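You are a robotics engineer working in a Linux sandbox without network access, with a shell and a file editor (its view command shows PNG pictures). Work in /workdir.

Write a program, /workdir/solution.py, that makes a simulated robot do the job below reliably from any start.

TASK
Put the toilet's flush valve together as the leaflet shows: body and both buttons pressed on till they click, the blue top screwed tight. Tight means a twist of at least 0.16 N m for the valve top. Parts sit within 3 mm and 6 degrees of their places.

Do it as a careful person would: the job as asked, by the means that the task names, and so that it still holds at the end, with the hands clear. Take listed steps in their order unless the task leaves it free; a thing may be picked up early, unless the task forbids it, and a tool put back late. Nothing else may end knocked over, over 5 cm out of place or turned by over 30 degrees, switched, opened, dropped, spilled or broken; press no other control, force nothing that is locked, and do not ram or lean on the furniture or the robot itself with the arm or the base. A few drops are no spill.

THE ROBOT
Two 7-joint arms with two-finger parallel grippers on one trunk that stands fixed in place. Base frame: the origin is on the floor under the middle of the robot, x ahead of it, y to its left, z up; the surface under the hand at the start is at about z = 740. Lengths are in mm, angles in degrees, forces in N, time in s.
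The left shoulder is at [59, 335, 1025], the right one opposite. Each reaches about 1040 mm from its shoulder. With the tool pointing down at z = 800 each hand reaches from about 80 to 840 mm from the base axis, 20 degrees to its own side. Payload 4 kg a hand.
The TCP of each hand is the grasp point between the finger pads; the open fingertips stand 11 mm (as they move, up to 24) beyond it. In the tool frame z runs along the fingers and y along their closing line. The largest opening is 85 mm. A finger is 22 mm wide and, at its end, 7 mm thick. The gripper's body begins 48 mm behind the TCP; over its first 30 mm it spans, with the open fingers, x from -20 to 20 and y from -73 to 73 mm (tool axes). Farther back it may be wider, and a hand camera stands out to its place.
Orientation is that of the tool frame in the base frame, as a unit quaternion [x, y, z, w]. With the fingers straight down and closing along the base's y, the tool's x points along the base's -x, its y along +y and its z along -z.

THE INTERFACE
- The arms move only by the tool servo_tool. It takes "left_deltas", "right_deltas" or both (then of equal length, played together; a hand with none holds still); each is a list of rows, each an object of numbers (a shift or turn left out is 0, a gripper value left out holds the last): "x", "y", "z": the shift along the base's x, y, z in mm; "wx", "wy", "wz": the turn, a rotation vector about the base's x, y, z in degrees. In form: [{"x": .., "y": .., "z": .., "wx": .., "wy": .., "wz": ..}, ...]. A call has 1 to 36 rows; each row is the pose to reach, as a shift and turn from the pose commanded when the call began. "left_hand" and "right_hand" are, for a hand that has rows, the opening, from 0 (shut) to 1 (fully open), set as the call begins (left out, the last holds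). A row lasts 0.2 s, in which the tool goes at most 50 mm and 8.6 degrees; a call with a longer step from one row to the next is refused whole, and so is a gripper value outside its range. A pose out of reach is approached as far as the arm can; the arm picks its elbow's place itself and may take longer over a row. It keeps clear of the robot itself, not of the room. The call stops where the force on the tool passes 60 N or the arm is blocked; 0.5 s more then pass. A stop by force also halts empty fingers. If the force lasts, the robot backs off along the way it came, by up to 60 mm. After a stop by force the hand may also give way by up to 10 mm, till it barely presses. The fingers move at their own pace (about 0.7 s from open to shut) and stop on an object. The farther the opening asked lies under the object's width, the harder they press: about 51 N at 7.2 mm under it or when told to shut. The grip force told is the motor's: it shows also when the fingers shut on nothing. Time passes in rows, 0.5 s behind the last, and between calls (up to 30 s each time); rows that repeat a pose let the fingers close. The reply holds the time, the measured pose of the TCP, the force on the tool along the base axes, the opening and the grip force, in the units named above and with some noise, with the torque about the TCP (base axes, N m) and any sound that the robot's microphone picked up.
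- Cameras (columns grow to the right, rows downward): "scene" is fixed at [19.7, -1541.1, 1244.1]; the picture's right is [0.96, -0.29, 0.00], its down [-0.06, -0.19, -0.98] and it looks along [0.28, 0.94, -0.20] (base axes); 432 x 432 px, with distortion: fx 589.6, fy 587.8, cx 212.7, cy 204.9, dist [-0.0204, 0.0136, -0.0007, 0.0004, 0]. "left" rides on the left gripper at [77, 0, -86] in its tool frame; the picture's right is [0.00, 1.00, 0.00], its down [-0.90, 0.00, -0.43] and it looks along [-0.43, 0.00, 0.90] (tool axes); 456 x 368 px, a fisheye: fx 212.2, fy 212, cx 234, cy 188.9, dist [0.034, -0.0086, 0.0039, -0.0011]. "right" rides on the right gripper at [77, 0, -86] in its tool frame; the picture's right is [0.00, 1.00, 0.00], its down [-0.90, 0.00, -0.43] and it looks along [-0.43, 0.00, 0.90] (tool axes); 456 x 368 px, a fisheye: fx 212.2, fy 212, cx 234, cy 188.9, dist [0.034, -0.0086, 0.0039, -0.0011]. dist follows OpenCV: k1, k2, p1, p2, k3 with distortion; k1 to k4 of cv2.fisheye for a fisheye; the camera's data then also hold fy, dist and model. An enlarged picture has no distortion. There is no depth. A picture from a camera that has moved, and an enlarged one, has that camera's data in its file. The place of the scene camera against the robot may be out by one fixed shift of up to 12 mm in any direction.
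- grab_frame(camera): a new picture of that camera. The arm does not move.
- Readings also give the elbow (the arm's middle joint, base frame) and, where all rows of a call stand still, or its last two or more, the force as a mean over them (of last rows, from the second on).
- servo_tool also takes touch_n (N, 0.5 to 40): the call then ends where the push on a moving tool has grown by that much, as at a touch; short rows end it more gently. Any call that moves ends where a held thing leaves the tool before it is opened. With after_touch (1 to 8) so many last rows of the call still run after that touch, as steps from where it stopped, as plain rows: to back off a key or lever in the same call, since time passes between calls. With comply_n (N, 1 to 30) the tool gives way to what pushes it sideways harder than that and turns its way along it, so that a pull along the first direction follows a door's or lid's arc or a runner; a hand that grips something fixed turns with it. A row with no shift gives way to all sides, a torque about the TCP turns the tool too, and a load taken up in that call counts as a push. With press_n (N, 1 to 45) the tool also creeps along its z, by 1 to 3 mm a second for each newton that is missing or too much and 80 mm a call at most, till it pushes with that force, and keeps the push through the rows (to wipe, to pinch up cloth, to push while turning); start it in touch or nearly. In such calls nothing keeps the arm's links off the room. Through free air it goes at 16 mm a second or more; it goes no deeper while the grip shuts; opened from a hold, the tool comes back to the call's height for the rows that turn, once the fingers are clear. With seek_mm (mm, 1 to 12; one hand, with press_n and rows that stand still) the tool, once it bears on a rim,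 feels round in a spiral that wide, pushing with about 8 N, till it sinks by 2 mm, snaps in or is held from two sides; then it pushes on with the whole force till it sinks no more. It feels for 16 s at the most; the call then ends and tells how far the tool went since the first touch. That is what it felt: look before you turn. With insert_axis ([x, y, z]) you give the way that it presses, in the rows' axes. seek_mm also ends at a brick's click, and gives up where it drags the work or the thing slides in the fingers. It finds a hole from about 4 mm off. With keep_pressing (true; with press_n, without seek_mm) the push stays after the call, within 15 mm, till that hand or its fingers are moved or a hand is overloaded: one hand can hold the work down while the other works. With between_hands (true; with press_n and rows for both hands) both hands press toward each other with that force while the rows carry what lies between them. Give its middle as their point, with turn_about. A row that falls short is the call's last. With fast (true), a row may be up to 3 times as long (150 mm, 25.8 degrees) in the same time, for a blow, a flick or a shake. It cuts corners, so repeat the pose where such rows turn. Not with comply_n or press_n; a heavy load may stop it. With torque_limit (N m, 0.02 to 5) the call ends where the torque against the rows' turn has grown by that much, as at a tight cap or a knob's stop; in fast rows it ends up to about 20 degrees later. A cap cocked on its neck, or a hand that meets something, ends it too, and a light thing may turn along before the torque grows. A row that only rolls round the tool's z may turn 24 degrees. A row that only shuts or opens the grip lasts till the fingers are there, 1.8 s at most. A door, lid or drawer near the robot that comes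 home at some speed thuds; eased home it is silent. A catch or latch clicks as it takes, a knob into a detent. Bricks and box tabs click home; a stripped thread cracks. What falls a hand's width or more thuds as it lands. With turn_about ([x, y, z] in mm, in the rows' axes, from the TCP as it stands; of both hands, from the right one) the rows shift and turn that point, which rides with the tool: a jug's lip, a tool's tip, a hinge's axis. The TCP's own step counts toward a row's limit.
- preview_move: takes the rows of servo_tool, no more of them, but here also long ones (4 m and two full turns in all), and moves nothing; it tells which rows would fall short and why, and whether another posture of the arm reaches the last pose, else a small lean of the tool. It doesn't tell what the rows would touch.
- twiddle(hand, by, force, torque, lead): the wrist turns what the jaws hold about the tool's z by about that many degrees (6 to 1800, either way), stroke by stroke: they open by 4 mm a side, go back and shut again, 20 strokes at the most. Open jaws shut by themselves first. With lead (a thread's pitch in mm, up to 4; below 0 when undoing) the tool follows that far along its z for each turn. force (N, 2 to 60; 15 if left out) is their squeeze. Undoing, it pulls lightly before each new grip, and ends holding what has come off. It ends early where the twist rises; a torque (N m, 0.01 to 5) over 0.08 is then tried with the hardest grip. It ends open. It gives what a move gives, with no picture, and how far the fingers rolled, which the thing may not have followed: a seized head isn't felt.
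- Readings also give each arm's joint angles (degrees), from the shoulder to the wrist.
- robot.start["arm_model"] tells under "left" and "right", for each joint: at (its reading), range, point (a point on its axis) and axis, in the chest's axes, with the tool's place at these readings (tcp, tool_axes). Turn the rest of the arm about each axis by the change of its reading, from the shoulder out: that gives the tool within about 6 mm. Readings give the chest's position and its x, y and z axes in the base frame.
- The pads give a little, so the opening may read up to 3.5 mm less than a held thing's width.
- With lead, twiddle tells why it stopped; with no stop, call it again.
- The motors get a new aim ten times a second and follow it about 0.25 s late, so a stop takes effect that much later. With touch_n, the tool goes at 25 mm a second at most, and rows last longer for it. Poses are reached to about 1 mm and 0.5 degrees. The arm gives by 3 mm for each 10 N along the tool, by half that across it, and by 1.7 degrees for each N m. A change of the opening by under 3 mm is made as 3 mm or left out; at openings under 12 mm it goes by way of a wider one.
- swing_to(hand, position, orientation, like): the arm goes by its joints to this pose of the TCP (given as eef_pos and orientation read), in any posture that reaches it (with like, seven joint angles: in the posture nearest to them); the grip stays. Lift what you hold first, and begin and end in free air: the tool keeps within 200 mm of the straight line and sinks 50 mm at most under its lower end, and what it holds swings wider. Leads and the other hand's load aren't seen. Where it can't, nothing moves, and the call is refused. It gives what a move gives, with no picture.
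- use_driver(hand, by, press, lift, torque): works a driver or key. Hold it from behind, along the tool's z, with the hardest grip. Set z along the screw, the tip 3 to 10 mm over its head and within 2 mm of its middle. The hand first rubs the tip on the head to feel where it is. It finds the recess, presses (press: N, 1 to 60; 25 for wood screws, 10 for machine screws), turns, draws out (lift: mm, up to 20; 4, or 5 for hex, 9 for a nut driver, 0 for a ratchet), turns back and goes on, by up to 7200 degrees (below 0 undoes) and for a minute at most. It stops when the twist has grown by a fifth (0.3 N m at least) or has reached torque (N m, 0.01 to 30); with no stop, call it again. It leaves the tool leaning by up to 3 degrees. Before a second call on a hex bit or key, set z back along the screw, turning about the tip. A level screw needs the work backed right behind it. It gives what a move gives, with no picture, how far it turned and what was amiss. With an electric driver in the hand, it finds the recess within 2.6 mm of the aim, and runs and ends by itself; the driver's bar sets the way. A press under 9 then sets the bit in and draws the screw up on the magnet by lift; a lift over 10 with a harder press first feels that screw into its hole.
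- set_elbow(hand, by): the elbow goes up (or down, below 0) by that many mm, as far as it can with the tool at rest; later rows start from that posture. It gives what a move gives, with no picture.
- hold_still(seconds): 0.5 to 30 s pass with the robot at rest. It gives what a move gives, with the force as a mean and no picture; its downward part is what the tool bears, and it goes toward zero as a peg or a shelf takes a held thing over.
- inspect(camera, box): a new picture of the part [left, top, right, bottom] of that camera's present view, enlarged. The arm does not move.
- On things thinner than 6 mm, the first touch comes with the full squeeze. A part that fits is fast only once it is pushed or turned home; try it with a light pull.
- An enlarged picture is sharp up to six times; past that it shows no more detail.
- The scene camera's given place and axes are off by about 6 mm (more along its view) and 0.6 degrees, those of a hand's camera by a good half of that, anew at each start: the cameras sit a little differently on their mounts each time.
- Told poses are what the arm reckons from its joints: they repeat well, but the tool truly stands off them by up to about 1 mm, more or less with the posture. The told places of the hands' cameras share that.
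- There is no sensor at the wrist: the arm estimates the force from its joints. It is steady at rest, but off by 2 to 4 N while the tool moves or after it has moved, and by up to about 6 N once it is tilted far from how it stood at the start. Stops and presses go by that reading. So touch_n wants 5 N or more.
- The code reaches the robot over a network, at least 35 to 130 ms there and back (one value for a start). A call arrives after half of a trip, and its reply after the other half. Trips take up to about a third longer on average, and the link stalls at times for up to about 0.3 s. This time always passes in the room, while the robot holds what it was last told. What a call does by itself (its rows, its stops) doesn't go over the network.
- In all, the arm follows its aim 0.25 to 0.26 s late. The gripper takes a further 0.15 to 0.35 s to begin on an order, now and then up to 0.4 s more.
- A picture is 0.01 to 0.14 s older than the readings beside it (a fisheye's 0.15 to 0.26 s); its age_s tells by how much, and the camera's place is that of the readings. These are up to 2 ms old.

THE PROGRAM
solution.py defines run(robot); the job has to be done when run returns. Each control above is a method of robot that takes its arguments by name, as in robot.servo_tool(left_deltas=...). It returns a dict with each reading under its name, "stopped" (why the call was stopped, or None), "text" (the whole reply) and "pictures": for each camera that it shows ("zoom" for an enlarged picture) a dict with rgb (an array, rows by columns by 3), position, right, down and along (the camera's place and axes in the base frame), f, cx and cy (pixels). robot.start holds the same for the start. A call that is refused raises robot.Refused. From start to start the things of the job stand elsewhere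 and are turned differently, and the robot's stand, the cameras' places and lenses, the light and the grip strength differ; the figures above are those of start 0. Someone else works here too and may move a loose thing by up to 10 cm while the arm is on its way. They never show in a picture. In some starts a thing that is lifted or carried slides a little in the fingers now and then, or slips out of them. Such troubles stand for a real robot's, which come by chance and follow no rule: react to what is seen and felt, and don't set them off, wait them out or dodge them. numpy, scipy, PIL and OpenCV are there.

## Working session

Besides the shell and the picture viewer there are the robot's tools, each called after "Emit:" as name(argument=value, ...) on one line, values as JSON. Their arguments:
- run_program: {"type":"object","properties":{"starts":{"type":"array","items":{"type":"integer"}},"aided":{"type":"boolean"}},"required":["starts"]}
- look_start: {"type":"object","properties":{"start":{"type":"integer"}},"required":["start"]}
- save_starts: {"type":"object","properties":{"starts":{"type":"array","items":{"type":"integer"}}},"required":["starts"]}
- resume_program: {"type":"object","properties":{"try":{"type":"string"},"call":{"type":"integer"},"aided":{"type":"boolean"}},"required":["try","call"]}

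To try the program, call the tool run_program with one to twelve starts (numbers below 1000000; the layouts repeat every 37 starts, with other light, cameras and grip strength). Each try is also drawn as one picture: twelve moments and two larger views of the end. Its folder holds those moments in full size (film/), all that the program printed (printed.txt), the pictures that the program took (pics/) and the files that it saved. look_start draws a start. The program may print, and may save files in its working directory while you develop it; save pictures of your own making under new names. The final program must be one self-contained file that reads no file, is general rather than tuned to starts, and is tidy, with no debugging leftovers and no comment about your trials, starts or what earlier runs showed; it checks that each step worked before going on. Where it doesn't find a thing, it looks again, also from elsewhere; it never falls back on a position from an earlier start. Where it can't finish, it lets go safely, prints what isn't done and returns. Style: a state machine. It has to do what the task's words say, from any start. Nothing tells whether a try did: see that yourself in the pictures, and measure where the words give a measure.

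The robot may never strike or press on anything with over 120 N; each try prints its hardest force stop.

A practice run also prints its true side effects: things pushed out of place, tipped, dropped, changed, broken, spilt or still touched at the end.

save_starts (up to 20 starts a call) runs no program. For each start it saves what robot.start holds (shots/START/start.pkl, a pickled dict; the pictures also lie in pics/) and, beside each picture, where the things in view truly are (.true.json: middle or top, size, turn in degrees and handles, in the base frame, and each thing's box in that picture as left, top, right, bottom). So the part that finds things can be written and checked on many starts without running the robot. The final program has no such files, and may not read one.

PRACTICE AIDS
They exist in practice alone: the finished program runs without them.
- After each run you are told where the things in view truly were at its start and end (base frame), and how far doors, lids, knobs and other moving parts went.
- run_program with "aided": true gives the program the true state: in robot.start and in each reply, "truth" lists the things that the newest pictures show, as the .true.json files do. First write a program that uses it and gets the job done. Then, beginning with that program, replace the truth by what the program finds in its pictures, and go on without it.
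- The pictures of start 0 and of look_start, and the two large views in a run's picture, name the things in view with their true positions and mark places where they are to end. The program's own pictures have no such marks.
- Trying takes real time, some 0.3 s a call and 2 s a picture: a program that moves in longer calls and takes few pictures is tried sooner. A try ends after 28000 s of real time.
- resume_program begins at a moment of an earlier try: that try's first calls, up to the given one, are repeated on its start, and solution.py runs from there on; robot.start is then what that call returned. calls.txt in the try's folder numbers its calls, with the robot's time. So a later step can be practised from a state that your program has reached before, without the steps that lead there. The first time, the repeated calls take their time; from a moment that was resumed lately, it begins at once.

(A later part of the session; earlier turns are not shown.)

```bash
cd /workdir && ls && cat xlib.py && cat mk.sh pr.sh
```

```text
e1.py
e2.py
e3.py
e4.py
e5.py
e6.py
e7.py
e8.py
e9.py
float_fit.png
k1.py
lb_fit.png
m.png
m1.py
m2.png
m2.py
m3.png
meas.py
mk.sh
montage.py
out_fit.png
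pics
pr.sh
runs
sb_fit.png
shots
solution.py
start0
top_fit.png
tube_fit.png
wash_fit.png
xlib.py
import numpy as np, time
from PIL import Image
from scipy.spatial.transform import Rotation as Rot
def unit(v): v=np.asarray(v,float); return v/np.linalg.norm(v)
def Rz(a): return Rot.from_euler('z',a,degrees=True).as_matrix()
def Ry(a): return Rot.from_euler('y',a,degrees=True).as_matrix()
def Rx(a): return Rot.from_euler('x',a,degrees=True).as_matrix()
DOWN=np.diag([-1.,1,-1])
CAMP=np.array([77.,0,-86])
def tool(yaw=0,pitch=0,roll=0):
    return Rz(yaw)@Ry(-pitch)@DOWN@Rz(roll)
def project(p,X):
    X=np.atleast_2d(np.asarray(X,float))-p['position']
    c=np.stack([X@p['right'],X@p['down'],X@p['along']],-1)
    if p.get('model')=='fisheye':
        r=np.hypot(c[:,0],c[:,1]); th=np.arctan2(r,c[:,2]); k=p['dist']
        d=th*(1+k[0]*th**2+k[1]*th**4+k[2]*th**6+k[3]*th**8)/np.maximum(r,1e-9)
        return np.stack([p['f']*c[:,0]*d+p['cx'],p['fy']*c[:,1]*d+p['cy']],-1)
    return np.stack([p['f']*c[:,0]/c[:,2]+p['cx'],p['f']*c[:,1]/c[:,2]+p['cy']],-1)
class X:
    def __init__(s,robot):
        s.r=robot; s.last=dict(robot.start); s.truth={}; s.note(robot.start); s.lens={k:v for k,v in robot.start['pictures'].items()}
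    def note(s,r):
        s.last.update(r)
        for t in r.get('truth',[]) or []: s.truth[t['name']]=t
        return r
    def pose(s,h): return np.array(s.last[h+'_eef_pos']),Rot.from_quat(s.last[h+'_orientation']).as_matrix()
    def move(s,h,pos=None,R=None,op=None,step=45,astep=8,hold=1,**kw):
        for _ in range(3):
            p0,R0=s.pose(h)
            p=p0 if pos is None else np.asarray(pos,float); Rr=R0 if R is None else R
            w=Rot.from_matrix(Rr@R0.T).as_rotvec(degrees=True); d=p-p0
            n=int(max(1,np.ceil(np.linalg.norm(d)/step),np.ceil(np.linalg.norm(w)/astep)))
            m=min(n,36-hold)
            fr=[(i+1)/n for i in range(m)]; fr+= [fr[-1]]*hold
            rows=[dict(x=d[0]*f,y=d[1]*f,z=d[2]*f,wx=w[0]*f,wy=w[1]*f,wz=w[2]*f) for f in fr]
            a={h+'_deltas':rows}; a.update(kw)
            if op is not None: a[h+'_hand']=float(np.clip(op/85,0,1))
            r=s.note(s.r.servo_tool(**a))
            if m==n or r['stopped']: break
        p1,R1=s.pose(h)
        print(h,'move err',np.round(p1-p,1),round(np.degrees(Rot.from_matrix(R1@Rr.T).magnitude()),1),'F',r[h+'_wrist_force'],'open',r[h+'_opening'],r[h+'_grasp_force'],'stop',r['stopped'],'pics',list(r.get('pictures',{})), 't',r['time_s'])
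        return r
    def grip(s,h,op):
        return s.move(h,op=op,hold=5)
    def frame(s,h,name=None):
        r=s.note(s.r.grab_frame(camera=h)); p=r['pictures'][h]; s.lens[h]=p
        if name: s.save(p,name)
        return p
    def save(s,p,name):
        import pickle
        Image.fromarray(p['rgb']).save(name+'.png'); pickle.dump(p,open(name+'.pkl','wb'))
    def cam(s,h):
        p=dict(s.lens[h])
        if h!='scene':
            t,R=s.pose(h); p['position']=t+R@CAMP; p['right']=R@[0,1,0]; p['down']=R@unit([-.9028,0,-.4301]); p['along']=R@unit([-.4301,0,.9028])
        return p
    def zoom(s,h,c,rad,name=None):
        p=s.cam(h); u=project(p,c)[0]; d=np.linalg.norm(np.asarray(c)-p['position']); r=p['f']*rad/d
        H,W=p['rgb'].shape[:2]
        box=[max(0,u[0]-r),max(0,u[1]-r),min(W,u[0]+r),min(H,u[1]+r)]
        z=s.note(s.r.inspect(camera=h,box=[int(round(b)) for b in box]))['pictures']['zoom']
        if name: s.save(z,name)
        return z
    def view(s,h,c,dist,yaw,pitch):
        "camera axis through c; pitch = tool's lean forward"
        R=tool(yaw,pitch); al=R@unit([-.4301,0,.9028])
        return s.move(h,np.asarray(c)-al*dist-R@CAMP,R)
def ext(w): return 11+57.15*(np.sqrt(1-((w/2-5.3)/57.15)**2)-0.759)
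def ext(w): return 10.6+57.15*(np.sqrt(1-((w/2-5.3)/57.15)**2)-0.759)
def show(r,h):
    print('   ->',{k:r.get(k) for k in ('time_s',h+'_eef_pos',h+'_wrist_force',h+'_ft_torque',h+'_opening',h+'_grasp_force',h+'_joint angles')})
    print('      ',[l for l in r['text'].split('\n') if not l.startswith(('left_','right_','chest','time_s'))])
def tell(x,h,*names):
    x.frame(h)
    for n in names: print('   TRUTH',x.truth[n])
#!/bin/bash
cat xlib.py $1 > solution.py
#!/bin/bash
d=$(ls -d runs/* | tail -1); date; echo $d
cat $d/printed.txt | sed 's/left_//g; s/right_//g; s/"[a-z]* joints allow[^"]*"//; s/pics \[\]//; s/; the commanded pose now lies on the row.s line, as far along as the tool got//' | cut -c1-${1:-260} | grep -v "^ *\[\]$"
```

```bash
cd /workdir && cat k1.py && cat montage.py && ls runs runs/* | head -150
```

```text
import pickle,numpy as np
from scipy.spatial.transform import Rotation as Rot
log,model,chest=pickle.load(open('runs/011_start0/log.pkl','rb'))
def fk(h,q):
    m=model[h]; R=np.eye(3); t=np.array(chest,float); P=[];A=[]
    for i in range(7):
        p=np.array(m['point'][i]);a=np.array(m['axis'][i]); P.append(R@p+t);A.append(R@a)
        r=Rot.from_rotvec(a/np.linalg.norm(a)*np.radians(q[i]-m['at'][i])).as_matrix()
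        t=t+R@(p-r@p); R=R@r
    tcp=R@np.array(m['tcp'])+t
    return tcp,R@np.array(m['tool_axes']).T,np.array(P),np.array(A)
def sim(h,q,p0,R0,p1,R1,W=np.ones(7),lam=1e-3,n=30,ko=.3,null=0):
    q=np.array(q,float); lim=np.array(model[h]['range']); w=Rot.from_matrix(R1@R0.T).as_rotvec()
    for i in list(range(1,n+1))+[n]*3:
        p=p0+(p1-p0)*i/n; R=Rot.from_rotvec(w*i/n).as_matrix()@R0
        for _ in range(2):
            t,Rt,P,A=fk(h,q)
            e=np.r_[(p-t)/1000,ko*Rot.from_matrix(R@Rt.T).as_rotvec()]
            J=np.vstack([np.cross(A,(t-P)/1000).T,ko*A.T]); Wi=W.copy()
            for _ in range(3):
                dq=np.degrees(Wi*(J.T@np.linalg.solve((J*Wi)@J.T+lam**2*np.eye(6),e)))
                bad=((q+dq>lim[:,1])|(q+dq<lim[:,0]))&(Wi>0)
                if not bad.any(): break
                Wi[bad]=0
            q=np.clip(q+np.clip(dq,-15,15),lim[:,0],lim[:,1])
    return q
if __name__=='__main__':
  for h,q0,p0,R0,p1,R1,q1,(pm,Rm),el in log:
    q=sim(h,q0,p0,R0,p1,R1,lam=.01)
    print(h[0],np.round(q1).astype(int),'pred err',np.round(q-q1).astype(int),'fk',np.round(fk(h,q1)[0]-pm,1))
import sys
from PIL import Image, ImageDraw
def montage(files,out,cols=3,scale=1.0,rot=0):
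    ims=[Image.open(f).convert('RGB') for f in files]
    if rot: ims=[i.rotate(rot,expand=True) for i in ims]
    ims=[i.resize((int(i.width*scale),int(i.height*scale)),Image.LANCZOS) for i in ims]
    w=max(i.width for i in ims);h=max(i.height for i in ims)
    rows=(len(ims)+cols-1)//cols
    M=Image.new('RGB',(w*cols,h*rows))
    for k,i in enumerate(ims):
        d=ImageDraw.Draw(i); d.text((3,3),'/'.join(files[k].split('/')[-3:])[-40:],fill=(255,255,0))
        M.paste(i,((k%cols)*w,(k//cols)*h))
    M.save(out)
if __name__=='__main__':
    out=sys.argv[1];cols=int(sys.argv[2]);scale=float(sys.argv[3]);rot=int(sys.argv[4])
    montage(sys.argv[5:],out,cols,scale,rot)
runs:
002_start0
003_start0
004_start0
005_start0
006_start0
007_start0
008_start0
009_start0
010_start0
011_start0

runs/002_start0:
body.png
calls.txt
film
film.png
leaf_a.png
leaf_all.png
leaf_b.png
leaf_c.png
leaf_d.png
leaf_s.png
outlet.png
parts_s.png
pics
printed.txt
solution.py
top.png

runs/003_start0:
body_a.pkl
body_a.png
body_b.pkl
body_b.png
body_c.pkl
body_c.png
body_d.pkl
body_d.png
calls.txt
film
film.png
float_a.pkl
float_a.png
float_b.pkl
float_b.png
lb_a.pkl
lb_a.png
lb_b.pkl
lb_b.png
leaf0.pkl
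leaf0.png
leaf1.pkl
leaf1.png
leaf2.pkl
leaf2.png
leaf3.pkl
leaf3.png
leaf4.pkl
leaf4.png
out_a.pkl
out_a.png
out_b.pkl
out_b.png
pics
printed.txt
sb_a.pkl
sb_a.png
sb_b.pkl
sb_b.png
solution.py
top_a.pkl
top_a.png
top_b.pkl
top_b.png
tube_a.pkl
tube_a.png
tube_b.pkl
tube_b.png
wash_a.pkl
wash_a.png
wash_b.pkl
wash_b.png

runs/004_start0:
calls.txt
film
film.png
fing0.pkl
fing0.png
fing44.pkl
fing44.png
fing85.pkl
fing85.png
hand_a.pkl
hand_a.png
hand_a2.pkl
hand_a2.png
hand_b.pkl
hand_b.png
hand_b2.pkl
hand_b2.png
lb_h.pkl
lb_h.png
lb_h0.pkl
lb_h0.png
lb_s.pkl
lb_s.png
lb_u.pkl
lb_u.png
out_h.pkl
out_h.png
out_h0.pkl
out_h0.png
out_s.pkl
out_s.png
out_u.pkl
out_u.png
pics
printed.txt
sb_h.pkl
sb_h.png
sb_h0.pkl
sb_h0.png
sb_s.pkl
sb_s.png
sb_u.pkl
sb_u.png
solution.py
top_h.pkl
top_h.png
top_h0.pkl
top_h0.png
top_s.pkl
top_s.png
top_u.pkl
top_u.png
tube_h.pkl
tube_h.png
tube_h0.pkl
tube_h0.png
tube_s.pkl
tube_s.png
tube_u.pkl
tube_u.png

runs/005_start0:
arm_l.pkl
arm_l.png
arm_r.pkl
```

```bash
cd /workdir && python3 montage.py m.png 5 0.9 0 $(for i in 0 1 2 3 4 5 6 7 8 9 10 11 12 13 14 15 16 17 18 19; do ls shots/$i/pics/*scene*.png | head -1; done) && python3 -c "
import json,glob
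f=sorted(glob.glob('shots/0/pics/*true.json'));print(f)
print(json.dumps(json.load(open(f[0])))[:3000])
import pickle
s=pickle.load(open('shots/0/start.pkl','rb'));print(s.keys());print(s['arm_model']);print({k:(v if k!='rgb' else v.shape) for k,v in s['pictures']['left'].items()})
"
```

```text
['shots/0/pics/000_left.true.json', 'shots/0/pics/000_right.true.json', 'shots/0/pics/000_scene.true.json']
{"time_s": 0.0, "things": [{"name": "valve outlet", "centre": [441.0, 35.0, 784.0], "size": [80.0, 80.0, 72.0], "yaw": -133.0, "tilt": 0, "foot_top_z": [748.0, 820.0], "box": [89, 109, 131, 154]}, {"name": "outlet washer", "centre": [373.0, 171.0, 759.0], "size": [44.0, 44.0, 6.0], "yaw": -87.0, "tilt": 0, "foot_top_z": [756.0, 762.0], "box": [158, 76, 185, 103]}, {"name": "lift tube", "centre": [554.0, 60.0, 790.0], "size": [36.0, 36.0, 84.0], "yaw": -158.0, "tilt": 0, "foot_top_z": [748.0, 832.0], "box": [109, 175, 139, 207]}, {"name": "ring float", "centre": [398.0, 268.0, 765.0], "size": [44.0, 44.0, 34.0], "yaw": -87.0, "tilt": 0, "foot_top_z": [748.0, 782.0], "box": [213, 88, 241, 115]}, {"name": "valve body", "centre": [491.0, 191.0, 777.0], "size": [58.0, 58.0, 108.0], "yaw": -53.0, "tilt": 90, "foot_top_z": [748.0, 806.0], "box": [154, 124, 218, 184]}, {"name": "valve top", "centre": [326.0, 56.0, 762.0], "size": [59.0, 59.0, 29.0], "yaw": -106.0, "tilt": 0, "foot_top_z": [748.0, 777.0], "box": [94, 52, 133, 91]}, {"name": "large flush button", "centre": [497.0, -178.0, 756.0], "size": [26.0, 26.0, 17.0], "yaw": -57.0, "tilt": 0, "foot_top_z": [748.0, 765.0], "box": [41, 158, 53, 170]}, {"name": "small flush button", "centre": [584.0, -150.0, 756.0], "size": [18.0, 18.0, 17.0], "yaw": 166.0, "tilt": 0, "foot_top_z": [748.0, 765.0], "box": [59, 192, 68, 201]}, {"name":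 "flush valve board", "centre": [450.0, 55.0, 752.0], "size": [560.0, 290.0, 24.0], "yaw": -87.0, "tilt": 0, "foot_top_z": [740.0, 764.0], "box": [14, 42, 267, 208]}, {"name": "flush valve leaflet", "centre": [774.0, -104.0, 873.0], "size": [420.0, 193.0, 265.0], "yaw": -86.0, "tilt": 0, "foot_top_z": [740.0, 1005.0], "box": [-3, 211, 187, 373]}]}
dict_keys(['stopped', 'text', 'time_s', 'left_eef_pos', 'left_orientation', 'left_wrist_force', 'left_ft_torque', 'left_opening', 'left_grasp_force', 'left_joint angles', 'left_elbow', 'right_eef_pos', 'right_orientation', 'right_wrist_force', 'right_ft_torque', 'right_opening', 'right_grasp_force', 'right_joint angles', 'right_elbow', 'chest position', 'chest axes', 'pictures', 'arm_model'])
{'left': {'at': [-9.76, 15.89, -22.37, 88.61, 6.16, 76.7, 166.71], 'range': [[-175.0, 175.0], [-126.0, 126.0], [-175.0, 175.0], [2.0, 145.0], [-175.0, 175.0], [-117.0, 117.0], [-175.0, 175.0]], 'point': [[60.0, 330.0, -128.4], [59.1, 335.3, 0.0], [114.8, 351.3, 202.3], [170.2, 354.9, 405.4], [366.4, 302.2, 358.2], [466.7, 278.4, 333.8], [466.7, 278.2, 166.4]], 'axis': [[0.0, 0.0, -1.0], [-0.1695, 0.9855, 0.0], [0.2698, 0.0464, 0.9618], [0.204, 0.9734, -0.1042], [0.9474, -0.2231, -0.2296], [0.2293, 0.9734, 0.0003], [0.0004, 0.0002, -1.0]], 'slides': [False, False, False, False, False, False, False], 'tcp': [466.8, 278.3, 24.3], 'tool_axes': [[-1.0, -0.0005, -0.0004], [-0.0005, 1.0, 0.0002], [0.0004, 0.0002, -1.0]]}, 'right': {'at': [4.55, 17.98, -31.74, 77.76, 9.36, 86.81, 144.51], 'range': [[-175.0, 175.0], [-126.0, 126.0], [-175.0, 175.0], [2.0, 145.0], [-175.0, 175.0], [-117.0, 117.0], [-175.0, 175.0]], 'point': [[60.0, -330.0, -128.4], [60.4, -335.4, 0.0], [125.7, -336.6, 200.1], [186.8, -326.3, 401.3], [352.5, -200.2, 390.9], [438.5, -138.5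, 385.0], [438.5, -138.3, 217.6]], 'axis': [[0.0, 0.0, 1.0], [-0.0793, 0.9969, 0.0], [-0.3077, -0.0245, -0.9512], [-0.5662, 0.8081, 0.1623], [-0.8125, -0.5803, 0.0549], [-0.5812, 0.8138, 0.0], [-0.0007, -0.0005, 1.0]], 'slides': [False, False, False, False, False, False, False], 'tcp': [438.6, -138.3, 75.5], 'tool_axes': [[-1.0, -0.0008, -0.0007], [-0.0008, 1.0, 0.0005], [0.0007, 0.0005, -1.0]]}}
{'position': array([ 390.2,  278.3, 1136. ]), 'right': array([-1.1e-03,  1.0e+00, -1.0e-04]), 'down': array([0.9028, 0.001 , 0.4301]), 'along': array([ 4.301e-01,  3.000e-04, -9.028e-01]), 'f': 212.2, 'cx': 234.0, 'cy': 188.9, 'fy': 212.0, 'dist': array([ 0.034 , -0.0086,  0.0039, -0.0011]), 'model': 'fisheye', 'age_s': 0.18, 'rgb': (368, 456, 3)}
```

View /workdir/m.png

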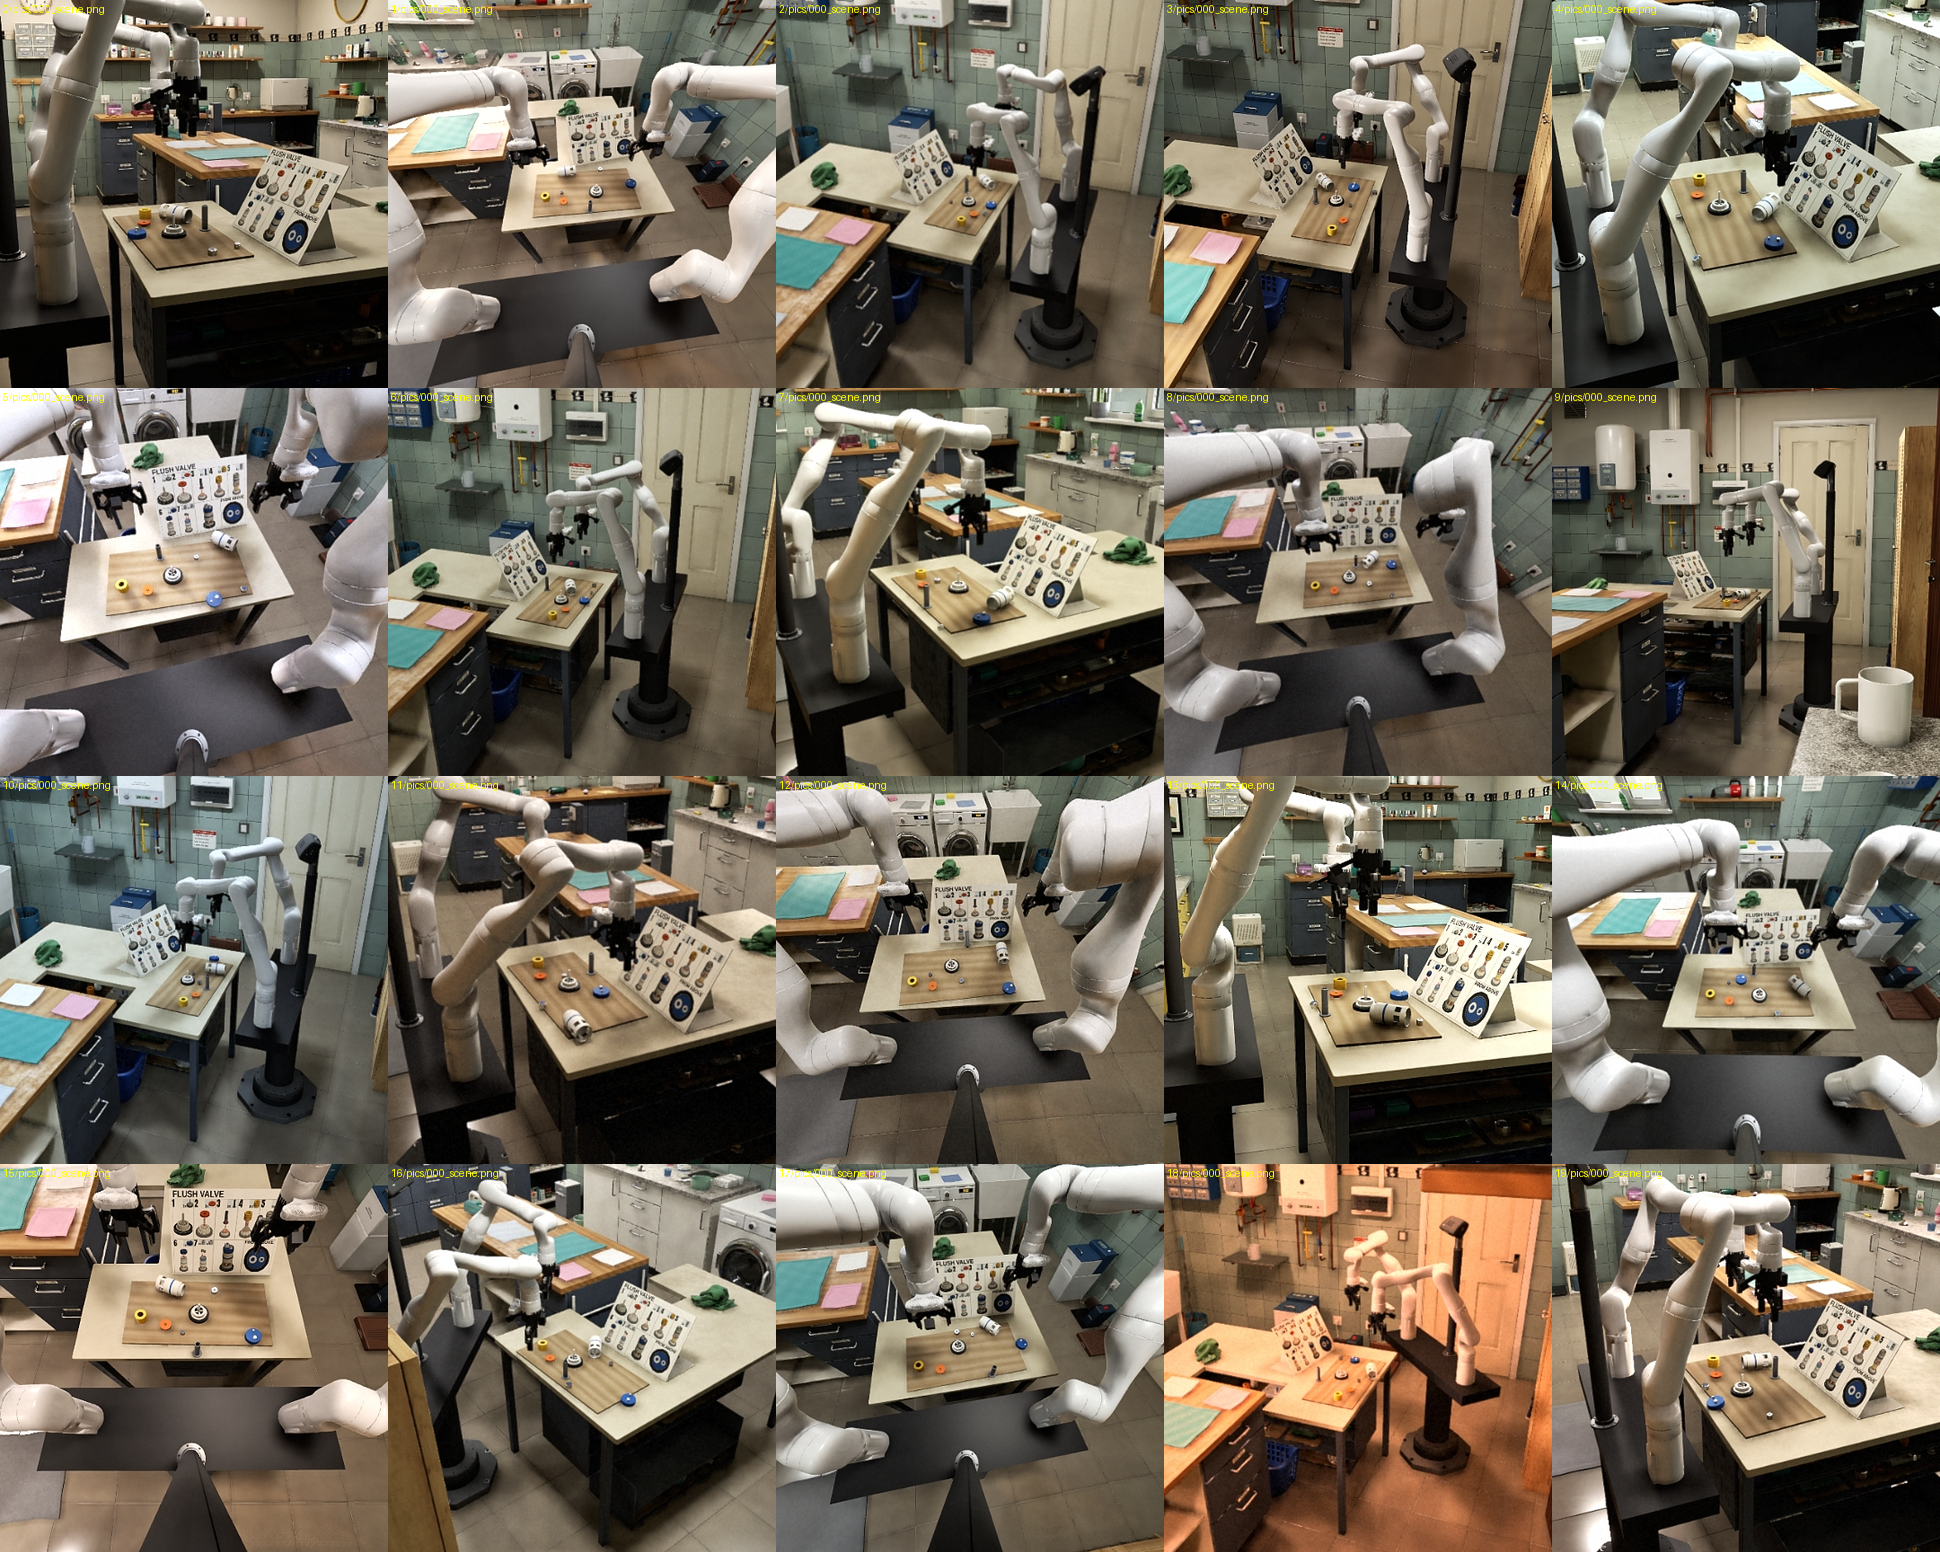

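```bash
cd /workdir && python3 montage.py m.png 4 1.0 180 $(for i in 0 4 5 7 12 15 16 18; do echo shots/$i/pics/000_left.png shots/$i/pics/000_right.png; done) && python3 montage.py m2.png 6 0.7 180 runs/003_start0/{out,top,lb,sb,tube,wash,float}_a.png runs/003_start0/body_{a,b,c,d}.png runs/005_start0/{wash,tube,float}_h.png runs/006_start0/{body_up,body_h,body_h2,top_h}.png runs/010_start0/{stems,sb_h,lb_h}.png runs/004_start0/fing{85,44,0}.png
```

```text
(no output)
```

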